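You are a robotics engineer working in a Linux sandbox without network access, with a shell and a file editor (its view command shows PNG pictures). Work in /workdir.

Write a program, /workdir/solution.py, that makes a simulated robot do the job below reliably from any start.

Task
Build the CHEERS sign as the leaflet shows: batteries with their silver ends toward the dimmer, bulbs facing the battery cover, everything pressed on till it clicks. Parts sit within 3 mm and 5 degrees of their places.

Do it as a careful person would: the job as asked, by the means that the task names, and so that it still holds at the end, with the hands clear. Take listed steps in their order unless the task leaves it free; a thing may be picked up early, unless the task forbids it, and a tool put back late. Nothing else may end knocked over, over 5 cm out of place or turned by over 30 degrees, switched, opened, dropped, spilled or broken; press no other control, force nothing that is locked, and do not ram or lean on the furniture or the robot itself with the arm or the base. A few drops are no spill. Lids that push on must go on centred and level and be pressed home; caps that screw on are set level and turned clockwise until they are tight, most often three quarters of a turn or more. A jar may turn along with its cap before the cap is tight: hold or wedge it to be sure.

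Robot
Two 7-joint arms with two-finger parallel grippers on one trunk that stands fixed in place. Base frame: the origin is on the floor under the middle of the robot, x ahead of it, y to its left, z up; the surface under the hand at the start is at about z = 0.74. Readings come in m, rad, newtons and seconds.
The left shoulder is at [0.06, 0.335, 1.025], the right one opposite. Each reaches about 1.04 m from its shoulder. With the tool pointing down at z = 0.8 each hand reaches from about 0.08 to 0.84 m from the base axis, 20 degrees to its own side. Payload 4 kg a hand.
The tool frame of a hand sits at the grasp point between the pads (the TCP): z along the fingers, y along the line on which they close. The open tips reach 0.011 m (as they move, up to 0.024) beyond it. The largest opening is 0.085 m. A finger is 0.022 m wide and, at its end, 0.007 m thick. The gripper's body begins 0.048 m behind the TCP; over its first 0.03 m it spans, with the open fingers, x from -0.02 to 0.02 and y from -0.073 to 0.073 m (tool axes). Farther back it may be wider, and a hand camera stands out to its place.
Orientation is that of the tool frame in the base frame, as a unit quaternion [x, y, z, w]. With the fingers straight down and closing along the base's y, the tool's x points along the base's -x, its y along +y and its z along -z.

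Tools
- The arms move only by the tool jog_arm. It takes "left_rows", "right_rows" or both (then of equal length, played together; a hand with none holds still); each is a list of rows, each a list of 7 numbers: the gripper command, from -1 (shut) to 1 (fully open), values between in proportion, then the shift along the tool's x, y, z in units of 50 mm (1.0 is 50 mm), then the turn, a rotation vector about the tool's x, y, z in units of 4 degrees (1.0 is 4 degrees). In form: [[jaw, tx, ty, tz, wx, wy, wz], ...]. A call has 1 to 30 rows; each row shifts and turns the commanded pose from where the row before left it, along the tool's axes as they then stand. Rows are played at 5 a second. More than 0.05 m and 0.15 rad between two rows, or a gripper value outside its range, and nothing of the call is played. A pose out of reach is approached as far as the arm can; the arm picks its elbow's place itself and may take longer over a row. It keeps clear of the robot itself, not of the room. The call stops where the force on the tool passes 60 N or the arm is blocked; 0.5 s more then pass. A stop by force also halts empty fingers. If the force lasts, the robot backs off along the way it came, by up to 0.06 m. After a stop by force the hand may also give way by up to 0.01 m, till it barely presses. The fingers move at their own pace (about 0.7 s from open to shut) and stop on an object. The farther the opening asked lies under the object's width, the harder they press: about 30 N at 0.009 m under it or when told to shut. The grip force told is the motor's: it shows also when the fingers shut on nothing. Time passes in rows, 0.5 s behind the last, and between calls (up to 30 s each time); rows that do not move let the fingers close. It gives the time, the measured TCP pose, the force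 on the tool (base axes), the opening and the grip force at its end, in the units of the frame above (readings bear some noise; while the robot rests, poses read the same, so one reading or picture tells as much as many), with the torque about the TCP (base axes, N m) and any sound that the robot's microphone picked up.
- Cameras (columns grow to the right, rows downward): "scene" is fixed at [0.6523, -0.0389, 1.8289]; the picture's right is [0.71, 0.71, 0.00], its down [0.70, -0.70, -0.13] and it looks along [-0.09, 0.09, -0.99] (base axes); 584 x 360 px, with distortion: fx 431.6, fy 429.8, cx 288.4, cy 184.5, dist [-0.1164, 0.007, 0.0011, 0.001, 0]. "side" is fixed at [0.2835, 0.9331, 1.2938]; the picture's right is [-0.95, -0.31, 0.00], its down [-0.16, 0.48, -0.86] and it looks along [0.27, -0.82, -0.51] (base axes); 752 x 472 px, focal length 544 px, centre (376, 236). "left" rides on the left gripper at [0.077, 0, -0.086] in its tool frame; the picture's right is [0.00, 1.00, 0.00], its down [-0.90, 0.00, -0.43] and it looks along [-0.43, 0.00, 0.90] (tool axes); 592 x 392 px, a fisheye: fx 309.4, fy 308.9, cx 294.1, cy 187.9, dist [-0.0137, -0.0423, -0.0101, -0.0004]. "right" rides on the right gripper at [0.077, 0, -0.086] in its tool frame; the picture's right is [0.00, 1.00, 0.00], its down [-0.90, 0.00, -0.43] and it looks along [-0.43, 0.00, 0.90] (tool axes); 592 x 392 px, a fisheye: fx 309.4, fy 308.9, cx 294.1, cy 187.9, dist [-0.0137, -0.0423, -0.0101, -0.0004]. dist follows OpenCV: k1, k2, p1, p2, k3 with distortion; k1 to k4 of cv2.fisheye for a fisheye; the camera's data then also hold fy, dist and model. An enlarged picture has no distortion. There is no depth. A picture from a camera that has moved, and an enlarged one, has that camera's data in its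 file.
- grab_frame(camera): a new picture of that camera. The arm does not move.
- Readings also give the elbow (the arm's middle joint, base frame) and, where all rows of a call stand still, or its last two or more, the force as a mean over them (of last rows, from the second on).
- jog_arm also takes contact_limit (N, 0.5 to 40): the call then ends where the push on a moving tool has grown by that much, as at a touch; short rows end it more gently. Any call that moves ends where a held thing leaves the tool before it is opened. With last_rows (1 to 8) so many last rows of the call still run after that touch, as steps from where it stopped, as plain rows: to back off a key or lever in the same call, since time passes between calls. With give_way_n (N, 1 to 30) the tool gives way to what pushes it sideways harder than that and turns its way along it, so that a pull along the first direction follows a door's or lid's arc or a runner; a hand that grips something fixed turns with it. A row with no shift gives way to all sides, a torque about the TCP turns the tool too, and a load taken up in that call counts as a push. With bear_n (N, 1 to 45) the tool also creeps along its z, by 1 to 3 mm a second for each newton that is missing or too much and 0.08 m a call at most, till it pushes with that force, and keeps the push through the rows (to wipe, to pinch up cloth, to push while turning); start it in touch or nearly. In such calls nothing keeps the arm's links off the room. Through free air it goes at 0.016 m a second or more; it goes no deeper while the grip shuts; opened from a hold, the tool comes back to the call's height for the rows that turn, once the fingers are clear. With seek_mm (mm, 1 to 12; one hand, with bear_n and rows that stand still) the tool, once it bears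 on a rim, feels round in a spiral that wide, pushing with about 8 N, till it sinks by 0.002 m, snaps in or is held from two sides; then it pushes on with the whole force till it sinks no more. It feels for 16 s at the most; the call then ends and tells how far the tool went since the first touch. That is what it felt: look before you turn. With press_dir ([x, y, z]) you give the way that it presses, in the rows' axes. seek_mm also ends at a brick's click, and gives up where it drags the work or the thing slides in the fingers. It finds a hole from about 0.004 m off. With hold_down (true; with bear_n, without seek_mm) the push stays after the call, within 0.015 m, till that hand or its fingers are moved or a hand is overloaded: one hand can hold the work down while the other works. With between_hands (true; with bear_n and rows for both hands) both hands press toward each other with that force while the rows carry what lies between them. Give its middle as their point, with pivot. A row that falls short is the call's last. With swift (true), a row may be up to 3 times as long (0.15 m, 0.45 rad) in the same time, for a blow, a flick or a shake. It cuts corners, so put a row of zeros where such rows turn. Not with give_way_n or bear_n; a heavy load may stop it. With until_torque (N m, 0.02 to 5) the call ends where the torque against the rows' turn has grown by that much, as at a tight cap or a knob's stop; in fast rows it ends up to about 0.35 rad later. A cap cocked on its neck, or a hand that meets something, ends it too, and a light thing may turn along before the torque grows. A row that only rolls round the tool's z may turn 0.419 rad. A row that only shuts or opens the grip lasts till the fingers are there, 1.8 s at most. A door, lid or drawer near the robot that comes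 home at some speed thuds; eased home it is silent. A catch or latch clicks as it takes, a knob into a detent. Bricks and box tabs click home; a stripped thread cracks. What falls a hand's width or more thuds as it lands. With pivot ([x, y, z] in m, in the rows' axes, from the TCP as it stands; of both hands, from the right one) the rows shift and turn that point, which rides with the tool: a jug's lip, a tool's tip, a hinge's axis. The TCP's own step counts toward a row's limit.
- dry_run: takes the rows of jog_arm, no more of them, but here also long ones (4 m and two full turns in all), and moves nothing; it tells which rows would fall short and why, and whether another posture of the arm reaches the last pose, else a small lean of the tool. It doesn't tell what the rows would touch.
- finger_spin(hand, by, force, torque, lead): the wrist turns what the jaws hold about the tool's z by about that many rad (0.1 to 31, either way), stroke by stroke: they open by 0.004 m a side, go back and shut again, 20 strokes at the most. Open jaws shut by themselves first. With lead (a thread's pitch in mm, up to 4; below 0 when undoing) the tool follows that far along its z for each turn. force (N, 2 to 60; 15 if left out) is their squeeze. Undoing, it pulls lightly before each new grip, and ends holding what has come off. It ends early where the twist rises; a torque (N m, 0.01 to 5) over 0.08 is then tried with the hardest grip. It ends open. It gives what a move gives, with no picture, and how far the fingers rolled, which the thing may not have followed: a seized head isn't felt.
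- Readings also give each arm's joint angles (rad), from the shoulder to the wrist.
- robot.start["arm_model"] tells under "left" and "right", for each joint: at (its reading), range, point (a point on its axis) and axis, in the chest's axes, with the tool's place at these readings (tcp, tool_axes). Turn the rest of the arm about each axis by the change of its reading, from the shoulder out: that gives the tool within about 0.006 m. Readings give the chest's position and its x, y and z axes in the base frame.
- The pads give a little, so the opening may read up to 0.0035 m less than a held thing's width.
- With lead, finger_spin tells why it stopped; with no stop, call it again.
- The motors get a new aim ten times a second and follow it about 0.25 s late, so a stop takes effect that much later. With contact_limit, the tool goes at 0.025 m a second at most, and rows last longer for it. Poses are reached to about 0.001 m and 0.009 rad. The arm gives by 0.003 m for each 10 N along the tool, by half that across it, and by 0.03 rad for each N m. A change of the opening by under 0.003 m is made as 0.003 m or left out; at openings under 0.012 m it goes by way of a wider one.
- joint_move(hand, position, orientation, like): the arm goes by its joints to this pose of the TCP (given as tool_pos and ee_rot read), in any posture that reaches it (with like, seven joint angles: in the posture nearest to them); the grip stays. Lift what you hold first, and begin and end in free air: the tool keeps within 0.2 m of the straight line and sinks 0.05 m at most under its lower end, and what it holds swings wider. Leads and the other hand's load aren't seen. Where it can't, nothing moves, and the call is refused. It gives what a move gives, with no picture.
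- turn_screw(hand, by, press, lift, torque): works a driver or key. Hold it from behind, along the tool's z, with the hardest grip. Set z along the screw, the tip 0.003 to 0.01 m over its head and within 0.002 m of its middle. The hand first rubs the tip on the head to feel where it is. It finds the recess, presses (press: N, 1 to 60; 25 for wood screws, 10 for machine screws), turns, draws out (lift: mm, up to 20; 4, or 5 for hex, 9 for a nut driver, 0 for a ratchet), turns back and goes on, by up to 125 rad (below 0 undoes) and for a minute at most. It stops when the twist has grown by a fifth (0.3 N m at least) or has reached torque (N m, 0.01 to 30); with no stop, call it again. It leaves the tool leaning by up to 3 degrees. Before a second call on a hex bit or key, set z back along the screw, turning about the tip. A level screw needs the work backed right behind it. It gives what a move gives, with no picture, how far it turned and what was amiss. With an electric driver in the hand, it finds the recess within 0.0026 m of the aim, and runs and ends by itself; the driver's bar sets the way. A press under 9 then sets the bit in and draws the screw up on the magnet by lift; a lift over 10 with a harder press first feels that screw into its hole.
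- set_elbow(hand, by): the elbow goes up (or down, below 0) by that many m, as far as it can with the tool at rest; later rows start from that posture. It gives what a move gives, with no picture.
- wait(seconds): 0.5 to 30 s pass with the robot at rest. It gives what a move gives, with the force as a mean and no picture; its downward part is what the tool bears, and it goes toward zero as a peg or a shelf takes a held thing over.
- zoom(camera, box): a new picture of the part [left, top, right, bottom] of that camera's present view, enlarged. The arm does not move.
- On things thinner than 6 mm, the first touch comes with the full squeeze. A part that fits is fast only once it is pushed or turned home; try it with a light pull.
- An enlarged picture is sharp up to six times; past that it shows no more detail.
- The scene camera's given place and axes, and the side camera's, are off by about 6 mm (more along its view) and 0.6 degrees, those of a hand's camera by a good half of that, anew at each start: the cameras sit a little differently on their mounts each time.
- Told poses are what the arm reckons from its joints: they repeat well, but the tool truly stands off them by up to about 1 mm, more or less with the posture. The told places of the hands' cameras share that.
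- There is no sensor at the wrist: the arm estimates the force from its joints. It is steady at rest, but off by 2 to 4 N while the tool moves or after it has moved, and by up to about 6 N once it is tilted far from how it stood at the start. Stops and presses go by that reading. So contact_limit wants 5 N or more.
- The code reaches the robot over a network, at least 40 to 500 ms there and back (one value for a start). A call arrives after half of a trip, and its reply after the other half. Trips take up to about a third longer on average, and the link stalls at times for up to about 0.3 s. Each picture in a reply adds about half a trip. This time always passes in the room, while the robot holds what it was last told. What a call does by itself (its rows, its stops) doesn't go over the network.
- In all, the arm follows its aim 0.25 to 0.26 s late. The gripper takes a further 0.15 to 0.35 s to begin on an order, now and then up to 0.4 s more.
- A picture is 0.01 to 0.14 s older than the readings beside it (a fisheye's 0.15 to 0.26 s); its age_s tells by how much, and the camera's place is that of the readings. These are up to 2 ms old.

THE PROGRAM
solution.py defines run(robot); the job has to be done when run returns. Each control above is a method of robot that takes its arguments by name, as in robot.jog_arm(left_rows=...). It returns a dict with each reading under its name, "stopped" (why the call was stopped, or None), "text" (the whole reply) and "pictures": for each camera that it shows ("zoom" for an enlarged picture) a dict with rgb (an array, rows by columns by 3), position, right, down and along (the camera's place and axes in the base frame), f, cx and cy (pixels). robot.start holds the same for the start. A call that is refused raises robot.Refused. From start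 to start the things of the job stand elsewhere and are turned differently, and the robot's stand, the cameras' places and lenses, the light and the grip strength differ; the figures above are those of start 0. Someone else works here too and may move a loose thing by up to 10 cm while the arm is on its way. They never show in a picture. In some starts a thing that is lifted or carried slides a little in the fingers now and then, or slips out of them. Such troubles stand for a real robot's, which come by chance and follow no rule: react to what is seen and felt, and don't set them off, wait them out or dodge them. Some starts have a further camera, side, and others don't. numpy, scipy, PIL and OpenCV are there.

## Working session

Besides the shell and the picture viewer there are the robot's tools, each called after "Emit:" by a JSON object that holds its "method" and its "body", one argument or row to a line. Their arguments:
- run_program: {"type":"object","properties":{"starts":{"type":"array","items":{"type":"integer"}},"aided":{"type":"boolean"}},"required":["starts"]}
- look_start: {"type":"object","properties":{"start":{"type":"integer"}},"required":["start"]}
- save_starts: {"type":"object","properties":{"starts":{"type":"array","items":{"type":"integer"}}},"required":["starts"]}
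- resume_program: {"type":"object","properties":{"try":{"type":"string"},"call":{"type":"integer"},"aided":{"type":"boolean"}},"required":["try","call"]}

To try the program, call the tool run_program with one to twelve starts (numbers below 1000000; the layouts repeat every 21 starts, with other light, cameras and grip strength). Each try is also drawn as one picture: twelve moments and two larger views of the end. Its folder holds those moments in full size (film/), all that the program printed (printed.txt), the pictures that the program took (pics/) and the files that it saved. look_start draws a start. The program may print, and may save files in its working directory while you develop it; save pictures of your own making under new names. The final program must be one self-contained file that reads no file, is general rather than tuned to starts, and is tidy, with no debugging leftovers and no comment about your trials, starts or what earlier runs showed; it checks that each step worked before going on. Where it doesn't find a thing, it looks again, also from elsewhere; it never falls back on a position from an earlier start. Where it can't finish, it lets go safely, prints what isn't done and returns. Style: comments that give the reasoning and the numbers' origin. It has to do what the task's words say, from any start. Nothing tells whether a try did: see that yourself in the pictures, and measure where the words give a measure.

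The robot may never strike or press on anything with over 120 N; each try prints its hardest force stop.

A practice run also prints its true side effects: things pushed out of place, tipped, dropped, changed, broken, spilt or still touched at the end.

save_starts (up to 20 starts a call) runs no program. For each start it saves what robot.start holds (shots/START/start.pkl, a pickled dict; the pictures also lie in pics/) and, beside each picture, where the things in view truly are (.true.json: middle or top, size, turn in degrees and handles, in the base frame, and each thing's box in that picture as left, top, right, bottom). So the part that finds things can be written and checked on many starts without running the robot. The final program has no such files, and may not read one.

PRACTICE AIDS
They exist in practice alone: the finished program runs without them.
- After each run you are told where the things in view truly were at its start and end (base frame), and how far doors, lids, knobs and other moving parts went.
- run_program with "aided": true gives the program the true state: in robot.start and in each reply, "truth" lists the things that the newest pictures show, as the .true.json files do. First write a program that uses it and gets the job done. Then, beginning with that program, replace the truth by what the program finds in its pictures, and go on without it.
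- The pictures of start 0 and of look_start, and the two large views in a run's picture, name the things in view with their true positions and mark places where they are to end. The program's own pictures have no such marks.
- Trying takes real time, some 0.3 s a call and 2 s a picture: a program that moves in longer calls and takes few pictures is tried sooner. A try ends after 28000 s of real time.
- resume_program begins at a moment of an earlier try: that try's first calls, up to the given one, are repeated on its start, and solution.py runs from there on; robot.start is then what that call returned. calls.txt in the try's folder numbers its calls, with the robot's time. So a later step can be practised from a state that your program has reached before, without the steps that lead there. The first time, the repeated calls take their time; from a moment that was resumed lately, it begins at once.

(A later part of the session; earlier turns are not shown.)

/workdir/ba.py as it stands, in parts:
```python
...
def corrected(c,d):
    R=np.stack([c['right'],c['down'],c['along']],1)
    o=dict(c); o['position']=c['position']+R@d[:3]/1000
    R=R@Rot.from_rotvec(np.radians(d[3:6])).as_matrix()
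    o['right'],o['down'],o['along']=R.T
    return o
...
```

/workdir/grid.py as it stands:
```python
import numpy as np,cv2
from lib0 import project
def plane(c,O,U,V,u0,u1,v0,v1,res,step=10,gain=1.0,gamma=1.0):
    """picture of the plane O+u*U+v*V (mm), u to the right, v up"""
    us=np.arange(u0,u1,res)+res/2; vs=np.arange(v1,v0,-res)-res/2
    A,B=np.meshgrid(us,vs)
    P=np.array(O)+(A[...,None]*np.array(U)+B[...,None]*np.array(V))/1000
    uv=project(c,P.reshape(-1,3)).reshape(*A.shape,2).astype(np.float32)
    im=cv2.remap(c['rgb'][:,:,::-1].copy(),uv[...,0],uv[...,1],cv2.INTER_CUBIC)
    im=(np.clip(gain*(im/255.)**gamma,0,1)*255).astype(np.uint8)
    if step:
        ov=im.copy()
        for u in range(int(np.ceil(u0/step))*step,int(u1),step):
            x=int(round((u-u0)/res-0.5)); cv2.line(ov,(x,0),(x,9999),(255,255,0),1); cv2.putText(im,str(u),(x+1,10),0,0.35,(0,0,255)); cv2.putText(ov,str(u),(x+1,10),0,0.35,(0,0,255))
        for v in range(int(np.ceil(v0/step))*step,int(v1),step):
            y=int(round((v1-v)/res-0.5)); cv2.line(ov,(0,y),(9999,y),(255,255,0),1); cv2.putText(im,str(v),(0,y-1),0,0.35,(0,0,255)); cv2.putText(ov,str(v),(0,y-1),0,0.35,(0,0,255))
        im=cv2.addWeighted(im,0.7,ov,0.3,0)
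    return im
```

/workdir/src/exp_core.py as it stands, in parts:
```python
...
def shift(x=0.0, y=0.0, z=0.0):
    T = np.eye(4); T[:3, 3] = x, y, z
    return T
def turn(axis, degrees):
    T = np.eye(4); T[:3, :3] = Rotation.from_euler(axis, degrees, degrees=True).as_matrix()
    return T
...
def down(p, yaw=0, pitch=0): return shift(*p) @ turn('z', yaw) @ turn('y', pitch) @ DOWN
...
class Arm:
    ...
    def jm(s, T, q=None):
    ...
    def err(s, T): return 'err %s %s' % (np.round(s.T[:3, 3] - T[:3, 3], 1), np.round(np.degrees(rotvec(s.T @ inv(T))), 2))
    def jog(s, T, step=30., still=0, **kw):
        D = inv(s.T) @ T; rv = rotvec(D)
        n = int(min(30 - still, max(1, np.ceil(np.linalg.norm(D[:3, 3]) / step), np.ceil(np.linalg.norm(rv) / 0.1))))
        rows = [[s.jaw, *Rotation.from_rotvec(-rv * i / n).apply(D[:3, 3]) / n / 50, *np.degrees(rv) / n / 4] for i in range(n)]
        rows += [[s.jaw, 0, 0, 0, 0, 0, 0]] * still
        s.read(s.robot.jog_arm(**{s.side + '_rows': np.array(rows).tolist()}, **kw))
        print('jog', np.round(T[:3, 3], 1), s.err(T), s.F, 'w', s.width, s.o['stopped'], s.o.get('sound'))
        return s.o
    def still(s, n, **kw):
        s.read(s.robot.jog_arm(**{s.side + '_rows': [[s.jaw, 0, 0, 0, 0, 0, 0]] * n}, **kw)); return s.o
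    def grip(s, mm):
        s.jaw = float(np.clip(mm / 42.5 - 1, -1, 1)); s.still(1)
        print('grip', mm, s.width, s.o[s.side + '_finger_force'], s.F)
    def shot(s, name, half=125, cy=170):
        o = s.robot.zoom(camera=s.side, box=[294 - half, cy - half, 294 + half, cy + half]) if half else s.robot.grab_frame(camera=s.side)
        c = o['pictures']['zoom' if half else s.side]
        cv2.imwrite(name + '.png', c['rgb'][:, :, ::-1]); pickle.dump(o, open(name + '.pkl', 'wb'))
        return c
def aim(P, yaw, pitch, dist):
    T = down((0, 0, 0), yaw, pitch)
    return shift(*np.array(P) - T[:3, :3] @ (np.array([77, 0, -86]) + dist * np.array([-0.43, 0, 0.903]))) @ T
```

View /workdir/v/a.png

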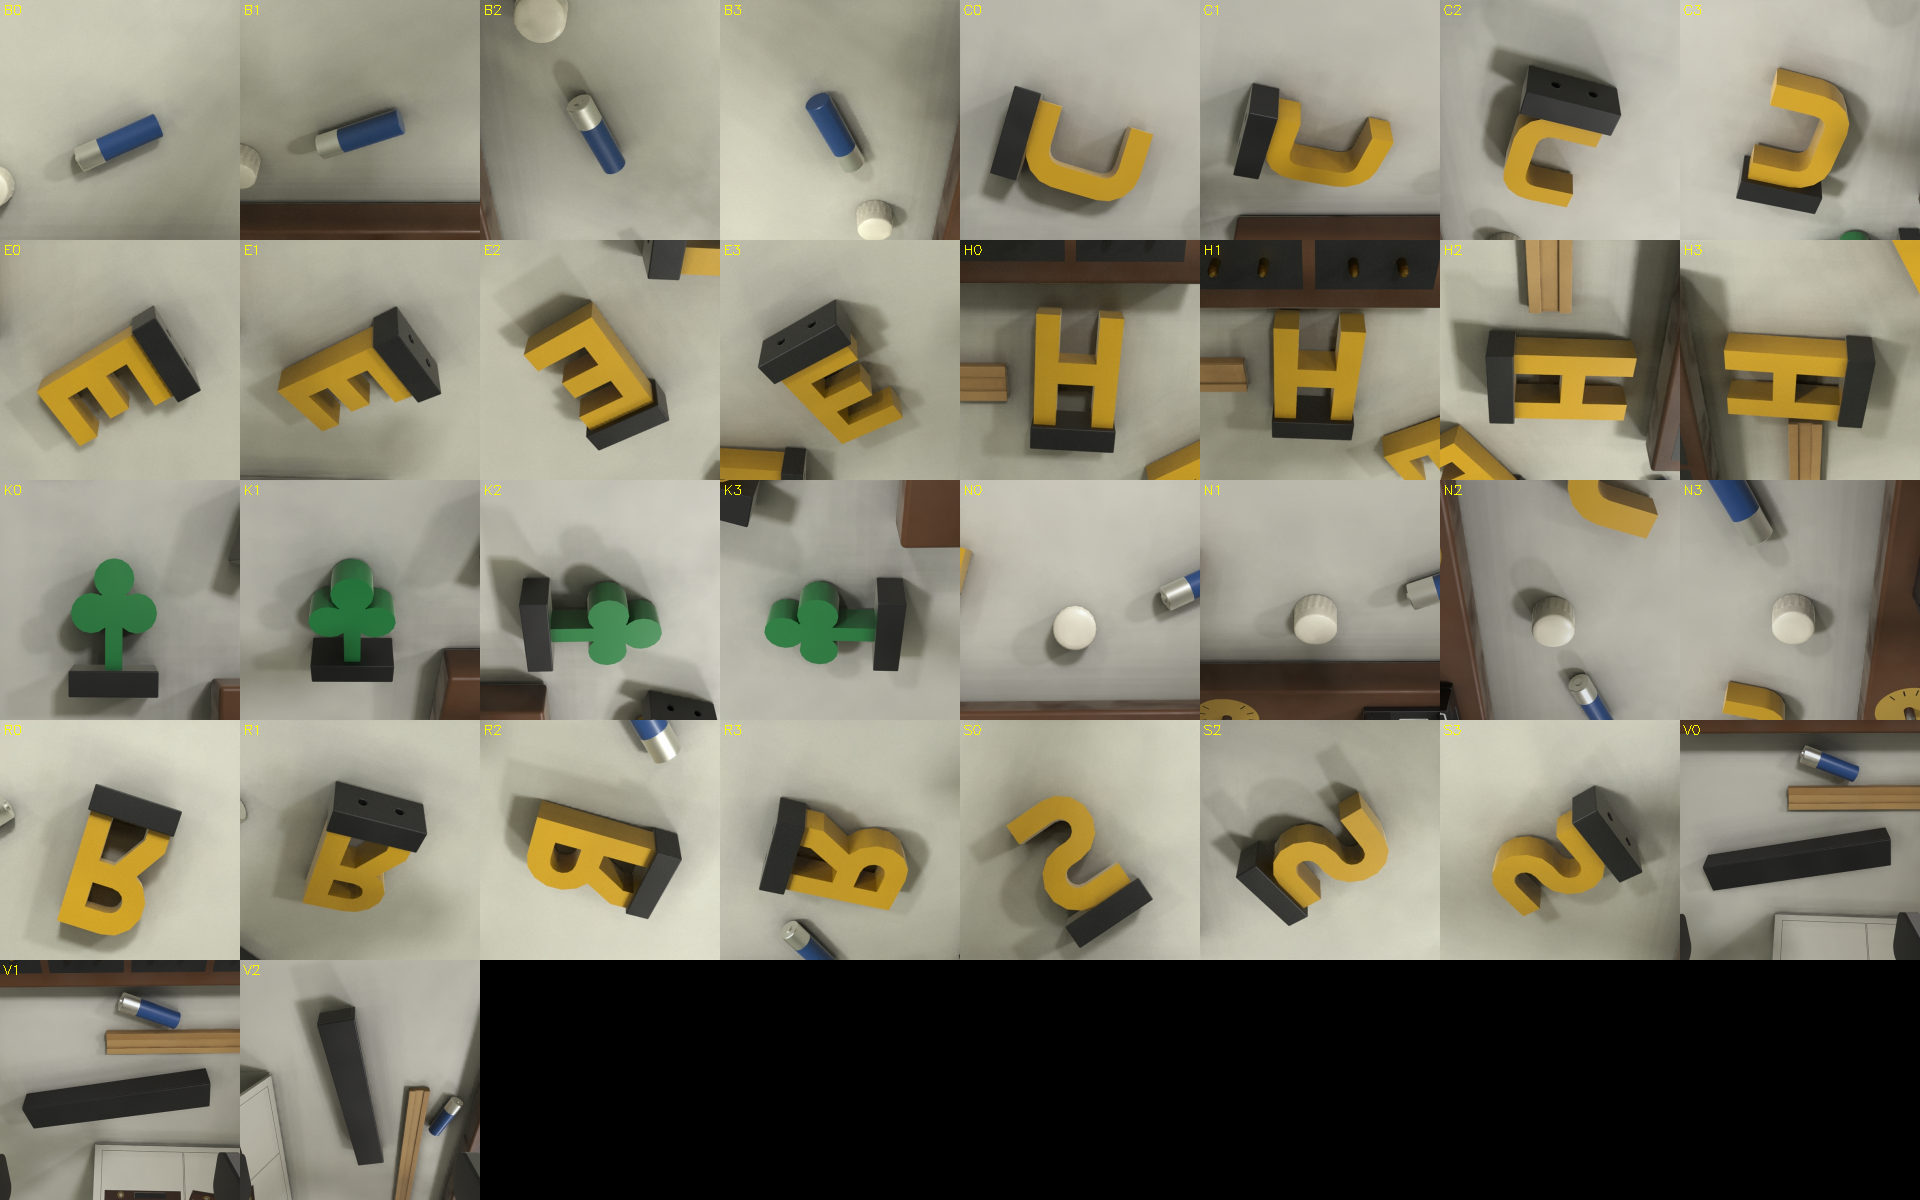

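View /workdir/v/b.png

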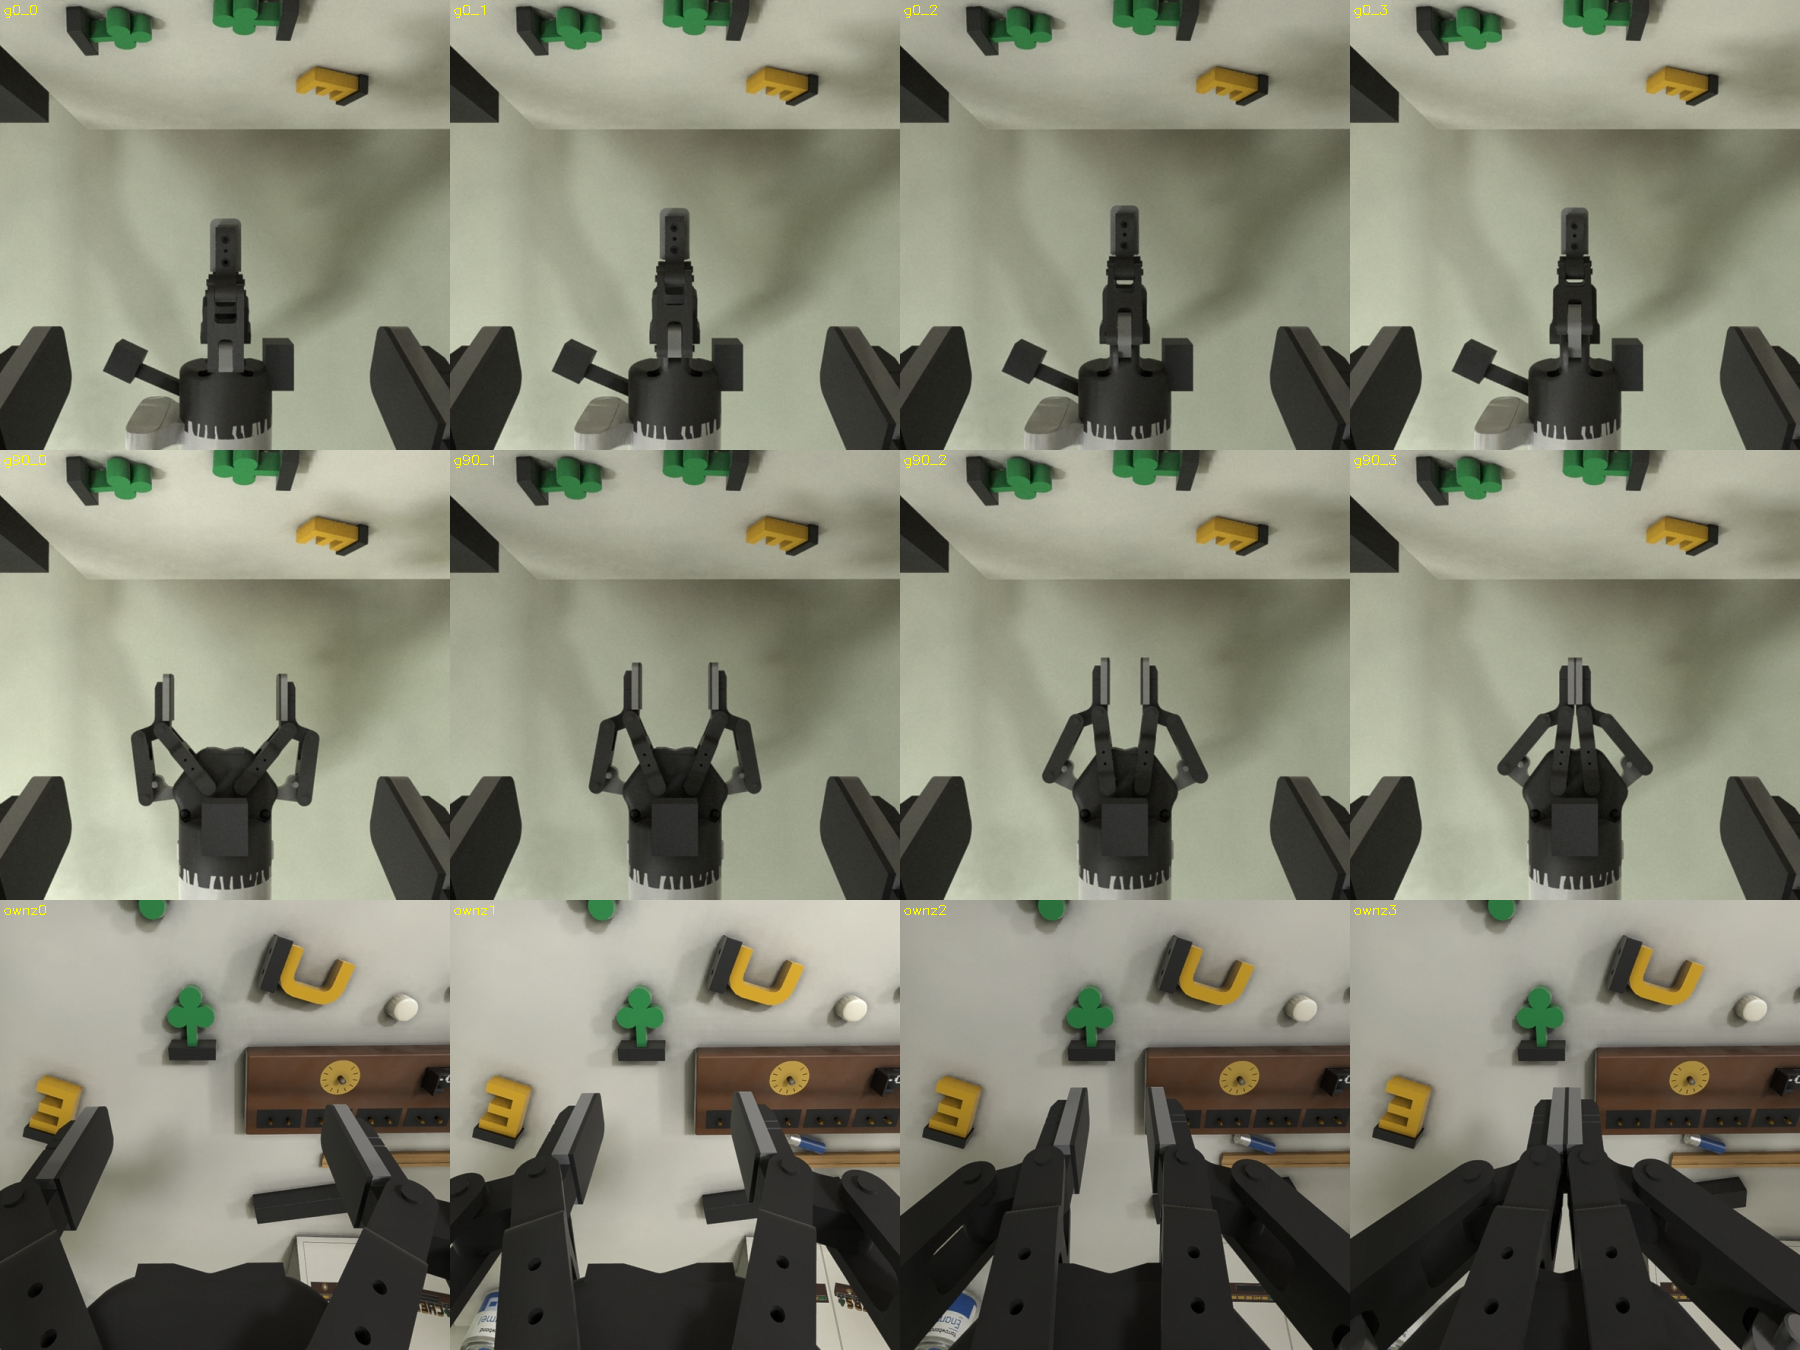

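```bash
cd /workdir; rm v/a.png v/b.png; python3 -c "
from grid import *
from ba import corrected
import pickle,sys
sys.path.insert(0,'src')
from exp_core import down
cal=np.load('cal0_left.npy')
ims=[]
for n,U,yaw in [('g0_0',0,0),('g90_0',1,90),('g90_2',1,90)]:
    o=pickle.load(open(f'runs/005_start0/{n}.pkl','rb'))
    R=down((0,0,0),yaw)[:3,:3]
    ims.append(plane(corrected(o['pictures']['zoom'],cal),[.45,-.1,.95],R[:,U],R[:,2],-80,110 if U==0 else 80,-190,35,0.33,gamma=0.6))
print(list(o),o['text'])
cv2.imwrite('v/a.png',np.hstack(ims))
ims=[]
T={'H':([.661,.315],-93),'E':([.721,.402],33),'R':([.596,.516],72),'S':([.423,.298],-56),'C':([.428,-.022],163),'K':([.475,-.129],-91)}
for n,(p,yaw) in T.items():
    o=pickle.load(open(f'runs/005_start0/{n}0.pkl','rb'))
    a=np.radians(yaw); U=np.array([np.cos(a),np.sin(a),0]); V=np.array([np.sin(a),-np.cos(a),0])
    c=o['pictures']['zoom']
    if n in 'HERS': c=corrected(c,cal)
    ims.append(plane(c,np.r_[p,0.758]-V*0.038,U,V,-32,32,-6,82,0.125,step=5,gamma=0.8))
cv2.imwrite('v/b.png',np.vstack([np.hstack(ims[:3]),np.hstack(ims[3:])]))
"
```

```text
['stopped', 'text', '1.92 times; it has an f, cx and cy of its own', 'truth', 'pictures'] 1.92 times; it has an f, cx and cy of its own
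```

View /workdir/v/a.png

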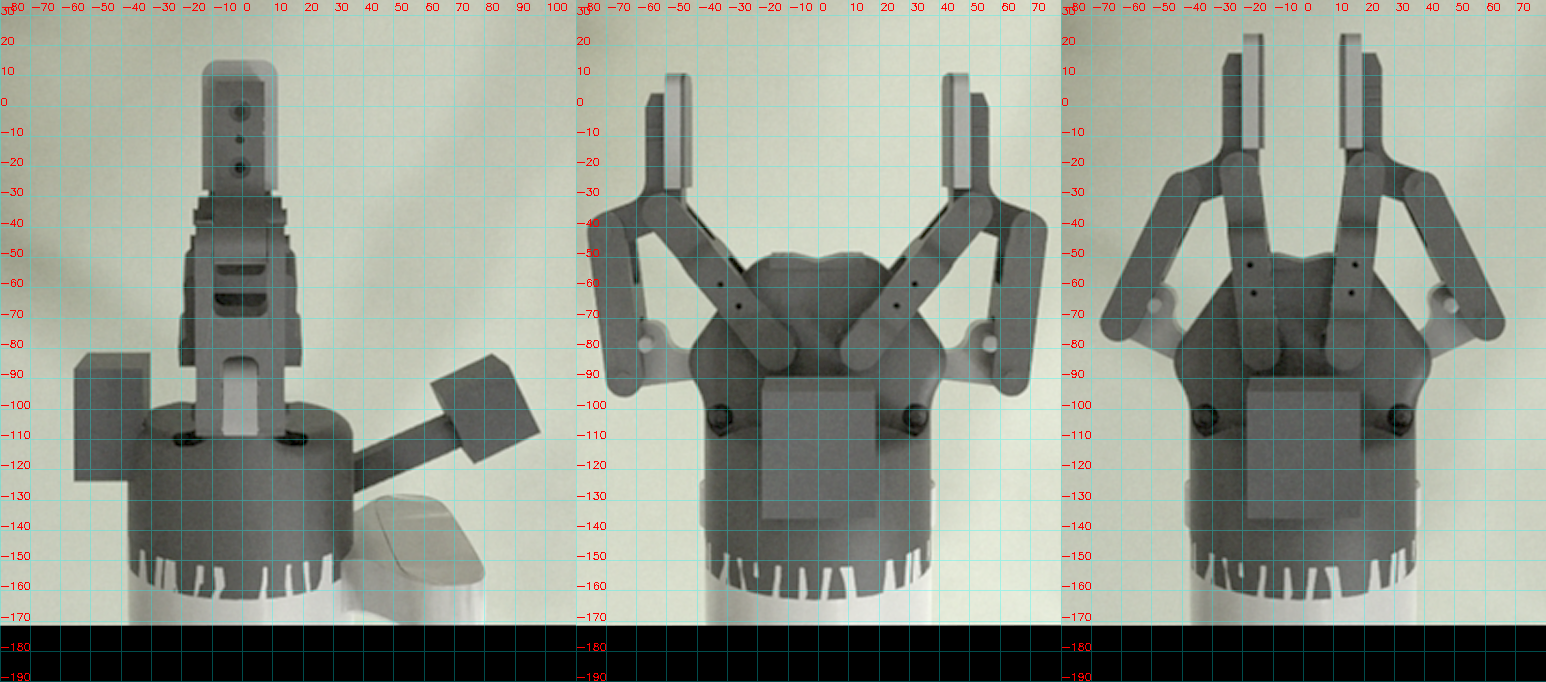

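View /workdir/v/b.png

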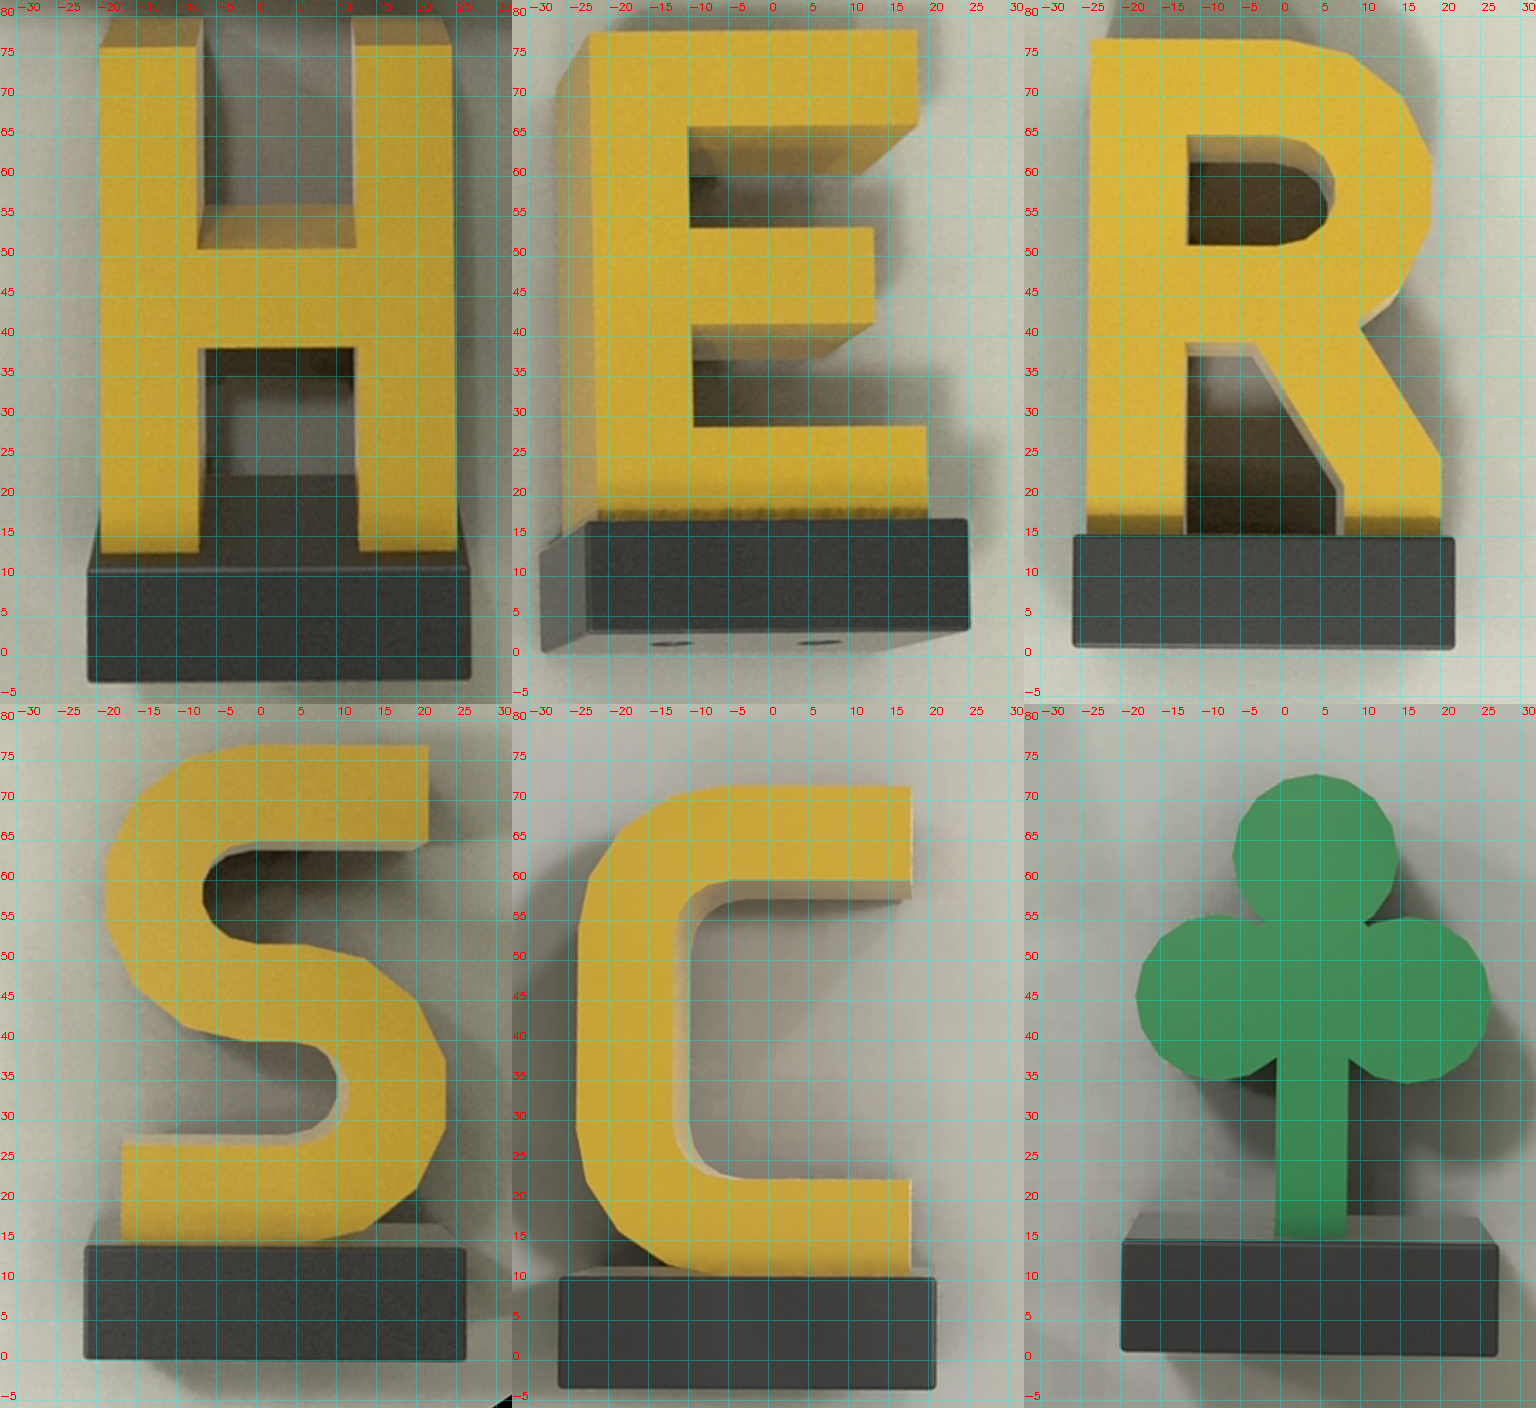

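```bash
cd /workdir; rm -f v/a.png; python3 -c "
from grid import *
from ba import corrected
import pickle
cal=np.load('cal0_left.npy')
P=[corrected(pickle.load(open(f'runs/004_start0/base{k:02d}.pkl','rb'))['pictures']['zoom'],cal) for k in range(16)]
Z=[corrected(pickle.load(open(f'runs/003_start0/b{k}.pkl','rb'))['pictures']['zoom'],cal) for k in range(7)]
O=np.array([.55522,.14824,.76636]); U=np.array([0,-1,0]);V=np.array([1,0,0]);W=np.array([0,0,1])
rows=[plane(Z[0],O+W*0.0042,U,V,-85,5,-42,-6,0.1,step=5,gamma=0.5),plane(Z[0],O+W*0.0186,U,V,-85,5,-42,-6,0.1,step=5,gamma=0.5),
 plane(Z[5],O-V*0.036,U,W,-85,5,-6,30,0.1,step=5,gamma=0.5),plane(Z[5],O+V*0.027,U,W,-85,5,-6,30,0.1,step=5,gamma=0.5),
 plane(P[6],O-V*0.024,U,W,85,175,-6,30,0.1,step=5,gamma=0.5),plane(P[1],O+W*0.0186,U,V,-30,60,-42,-6,0.1,step=5,gamma=0.5)]
cv2.imwrite('v/a.png',np.vstack([np.hstack(rows[i:i+2]) for i in (0,2,4)]))
"
```

```text
(no output)
```

View /workdir/v/a.png

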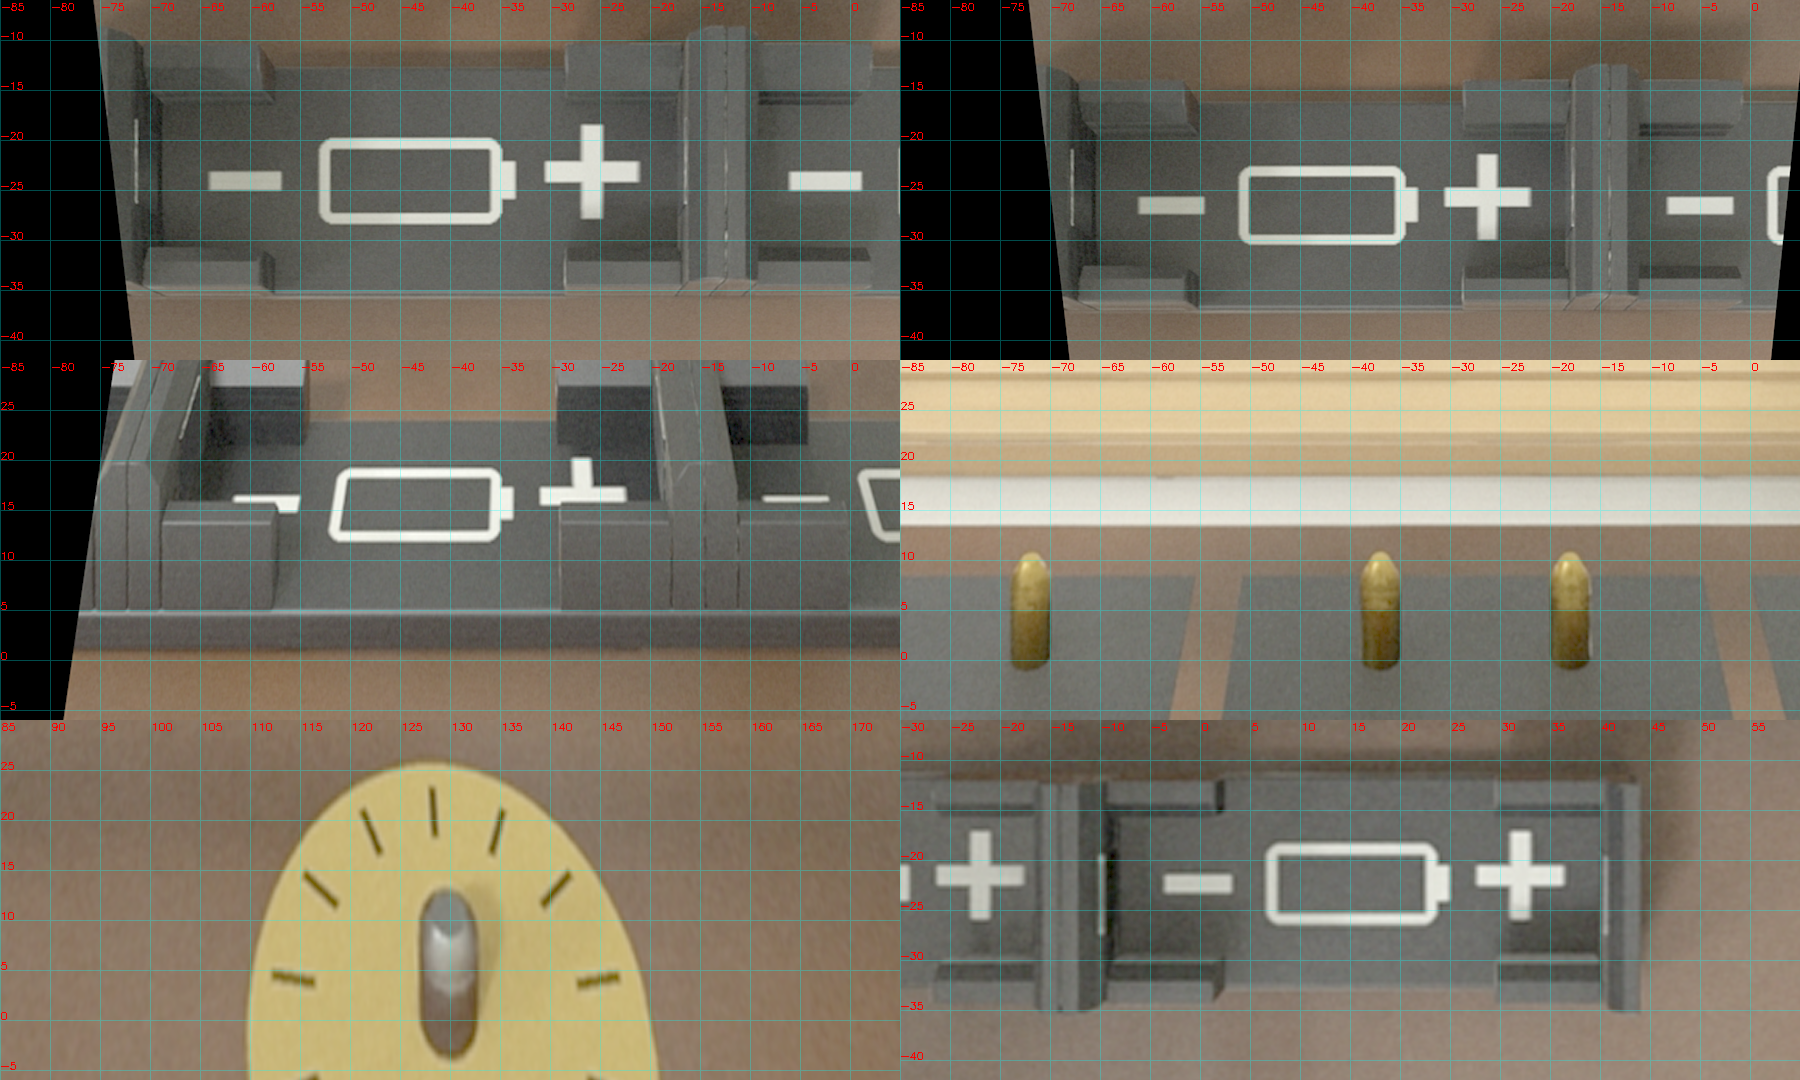

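```bash
cd /workdir; cat src/exp_core.py > solution.py; cat >> solution.py <<'EOF'
def tip(w): return np.sqrt(59.3**2-(w/2-5)**2)-35
def tr(o,name):
    for t in o['truth']['things'] if isinstance(o['truth'],dict) else o['truth']:
        if t['name'].startswith(name): print('   T',t['name'],t['centre'],t['yaw'],t['tilt'],t['foot_top_z'])
def extra(A):
    print('   |',' / '.join(l for l in A.o['text'].split('\n') if not l.startswith(('left_','right_','chest','left j','right j'))))
def up(T,h): return shift(0,0,h)@T
def pick(A,G,w,wo):
    A.jaw=wo/42.5-1
    A.jog(up(A.T,max(0,900-A.T[2,3])))
    A.jm(up(G,90)); A.jog(up(G,15)); A.jog(G,5,contact_limit=8); A.grip(0); A.jog(up(A.T,110))
def put(A,G,h,wo,n,seek=3):
    A.jm(up(G,60)); A.jog(up(G,h)); A.jog(up(G,h),still=2); A.shot('pre'+n,160,230)
    A.jog(up(G,-1),2,contact_limit=6); extra(A)
    A.still(10,bear_n=25,seek_mm=seek); print('   seek',A.err(G),A.F,A.width); extra(A)
    A.still(3); print('   after',A.err(G),A.F,A.width)
    A.grip(wo); A.jog(up(G,70)); A.shot('post'+n,125,170)
def run(robot):
    L,R=Arm(robot,'left'),Arm(robot,'right')
    R.jm(down((330,-380,1000),20))
    B=shift(555.2,148.25,740)@turn('z',-90); off=np.array([0.2,-1.75,0])
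    for i,(p,a) in enumerate([((438,148),-66),((577,435),123),((633,60),-111)]):
        pick(L,down(np.r_[p,741.5+tip(14)]+off,a+180),14,26)
        put(L,B@down((-101+58*i,-24,31.5+tip(14)),180),14,22,f'b{i}')
    tr(robot.grab_frame(camera='left'),'batt')
    pick(L,down(np.r_[729,32,746+tip(31)]+off,100,-8),31,50)
    put(L,B@down((-43,-24,32+tip(31)),180,-8),23,45,'c')
    tr(robot.grab_frame(camera='left'),'battery c')
    pick(L,down(np.r_[463,76,744+tip(23)]+off,90),23,40)
    put(L,B@down((130,-24,30+tip(23)),180),15,36,'k')
    tr(robot.grab_frame(camera='left'),'dim')
    S=shift(*np.r_[423,298,751]+off)@turn('z',-56)@turn('x',92)@shift(0,0,-38)
    phi=33
    g=shift(0,-10+11*np.sin(np.radians(phi)),1.5+11*np.cos(np.radians(phi)))@turn('x',phi)@turn('x',90)@turn('z',90)@shift(0,0,-tip(47))
    print(g.round(2))
    pick(L,S@g,47,62)
    P=shift(380,120,740)
    L.jm(up(P@g,60)); L.shot('held',160,230); L.jog(up(P@g,6)); L.jog(up(P@g,-2),2,contact_limit=5); extra(L)
    L.grip(62); L.jog(L.T@shift(0,0,-50)); L.jog(up(L.T,80))
    tr(robot.grab_frame(camera='left'),'s let')
    g=down((0,0,76-28+tip(18)),0)
    L.jaw=0; L.jm(up(P@g,90)); L.shot('stand',125,170)
    pick(L,P@g,18,40); L.shot('heldS',160,230)
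    put(L,B@shift(135,27,26)@turn('z',0)@down((0,0,76-28+tip(18)),0),14,36,'s')
    tr(robot.grab_frame(camera='left'),'s let')
    L.jm(aim([582,15,800],0,-35,200)); L.shot('front',80,170)
EOF
```

```text
(no output)
```

Emit:
{"method": "run_program", "body": {
  "starts": [0],
  "aided": true
}}

```text
start 0: the program ran to its end; ended at 243 s after 119 calls; force stops 0; side effects: none; picture: runs/006_start0/film.png
truly, at the start (base frame, m): battery middle [0.633, 0.06, 0.747], turned -111.0 degrees; battery middle [0.577, 0.435, 0.747], turned 123.0 degrees; battery middle [0.438, 0.148, 0.747], turned -66.0 degrees; battery cover middle [0.729, 0.032, 0.751], turned 100.0 degrees; dimmer knob middle [0.463, 0.076, 0.749], turned 169.0 degrees; shamrock middle [0.475, -0.129, 0.751], turned -91.0 degrees; c letter middle [0.428, -0.022, 0.751], turned 163.0 degrees; h letter middle [0.661, 0.315, 0.751], turned -93.0 degrees; e letter middle [0.721, 0.402, 0.751], turned 33.0 degrees; e letter middle [0.58, -0.291, 0.751], turned -113.0 degrees; r letter middle [0.596, 0.516, 0.751], turned 72.0 degrees; s letter middle [0.423, 0.298, 0.751], turned -56.0 degrees; shamrock middle [0.345, -0.157, 0.751], turned 93.0 degrees; sign base middle [0.555, 0.15, 0.762], turned -90.0 degrees; cell rest middle [0.665, 0.15, 0.743], turned -90.0 degrees
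truly, at the end (base frame, m): battery middle [0.529, 0.136, 0.777], turned -90.0 degrees; battery middle [0.531, 0.189, 0.785], turned -87.0 degrees; battery middle [0.53, 0.252, 0.777], turned -91.0 degrees; battery cover middle [0.729, 0.032, 0.751], turned 100.0 degrees; dimmer knob middle [0.528, 0.021, 0.775], turned 168.0 degrees; shamrock middle [0.475, -0.129, 0.751], turned -91.0 degrees; c letter middle [0.428, -0.022, 0.751], turned 163.0 degrees; h letter middle [0.661, 0.315, 0.751], turned -93.0 degrees; e letter middle [0.721, 0.402, 0.751], turned 33.0 degrees; e letter middle [0.58, -0.291, 0.751], turned -113.0 degrees; r letter middle [0.596, 0.516, 0.751], turned 72.0 degrees; s letter middle [0.579, 0.015, 0.804], turned -90.0 degrees; shamrock middle [0.345, -0.157, 0.751], turned 93.0 degrees; sign base middle [0.553, 0.15, 0.762], turned -91.0 degrees; cell rest middle [0.665, 0.15, 0.743], turned -90.0 degrees; leaflet middle [0.921, 0.21, 0.873], turned -93.0 degrees
the tool got
grip 62 62.300000000000004 0.1 [ 1.1  1.3 -2.8]
jog [379.9 175.4 790.2] err [0.9 0.4 0.2] [-0.04  0.04  0.07] [ 2.5  1.9 -2.3] w 62.300000000000004 None None
jog [380.8 175.8 870.4] err [-1.  -0.6 -0.1] [ 0.26 -0.04 -0.07] [ 3.1  3.1 -2.4] w 62.300000000000004 None None
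   T s letter [0.38, 0.118, 0.778] 1.0 0 [0.74, 0.816]
jm dev 127 sink 102 dt 6.2 dqmax 1.64 dq [-0.04  0.   -0.05 -0.    0.02  0.   -0.02] err [ 0.3  0.3 -0.2] [ 0.   -0.11 -0.34] None
jog [380.3 120.3 902. ] err [0.  0.1 0. ] [-0.   -0.    0.11] [1.2 2.7 0.2] w 40.300000000000004 None None
jm dev 0 sink 0 dt 0.8 dqmax 0.05 dq [-0.04  0.   -0.05 -0.    0.02  0.   -0.02] err [ 0.3  0.4 -0.3] [ 0.   -0.11 -0.23] None
jog [380.  120.  827.2] err [-0.8  0.1  0. ] [0.11 0.11 0.23] [ 1.2  2.2 -0.9] w 40.300000000000004 None None
jog [380.  120.  812.2] err [-0.4 -0.3 -0.4] [0.11 0.11 0.11] [-0.1  3.4  1.1] w 40.300000000000004 None None
grip 0 17.5 30.5 [-0.6  1.5  1.1]
jog [380.5 119.4 921.9] err [-0.4  0.7  1.4] [-0.11 -0.11  0.  ] [1.3 1.5 0.9] w 17.5 None None
jm dev 8 sink 0 dt 13.9 dqmax 4.48 dq [ 0.01  0.    0.02 -0.   -0.02  0.    0.02] err [ 0.3 -0.3 -0.1] [-0.08  0.08 -0.16] None
jog [582.2  13.2 852.2] err [-0.6  0.2 -0.2] [ 0.16 -0.16  0.32] [-0.7  2.   0.2] w 17.5 None None
jog [582.2  13.2 852.2] err [0.5 0.5 0.4] [ 0.16 -0.   -0.32] [ 0.   4.5 -1. ] w 17.5 None None
jog [582.2  13.2 837.2] err [-0.1 -0.1 10.4] [ 0.16 -0.   -0.32] [ 1.8  1.6 -0.3] w 17.5 stopped in row 6 (left hand): the force on the tool changed by as much as was asked; the commanded pose now lies on the row's line, as far along as the tool got None
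   | time_s: 223.1 / stopped in row 6 (left hand): the force on the tool changed by as much as was asked; the commanded pose now lies on the row's line, as far along as the tool got
   seek err [-4.3  1.2 -0.3] [-0.08  0.24 -0.32] [0.1 0.8 2.2] 17.5
   | time_s: 228.4 / the left tool went since the first touch: [-0.005, 0.0012, -0.0099] / heard: snap / stopped in row 10 (left hand): it sank and bears again, or is held from two sides; the commanded pose is now the measured one
   after err [-4.3  1.2 -0.3] [-0.08  0.24 -0.32] [0.1 1.1 1.8] 17.5
grip 36 36.0 0.0 [0.6 1.3 1.9]
jog [582.2  13.2 908.2] err [ 0.4  0.5 -0.4] [-0.16  0.16  0.16] [-0.6  2.3  0.3] w 36.0 None None
   T s letter [0.579, 0.015, 0.804] -90.0 0 [0.766, 0.842]
jm dev 69 sink 0 dt 10.7 dqmax 3.31 dq [ 0.01 -0.    0.01  0.   -0.   -0.    0.  ] err [-0.7 -0.1  0.3] [ 0.   -0.17  0.  ] None
```

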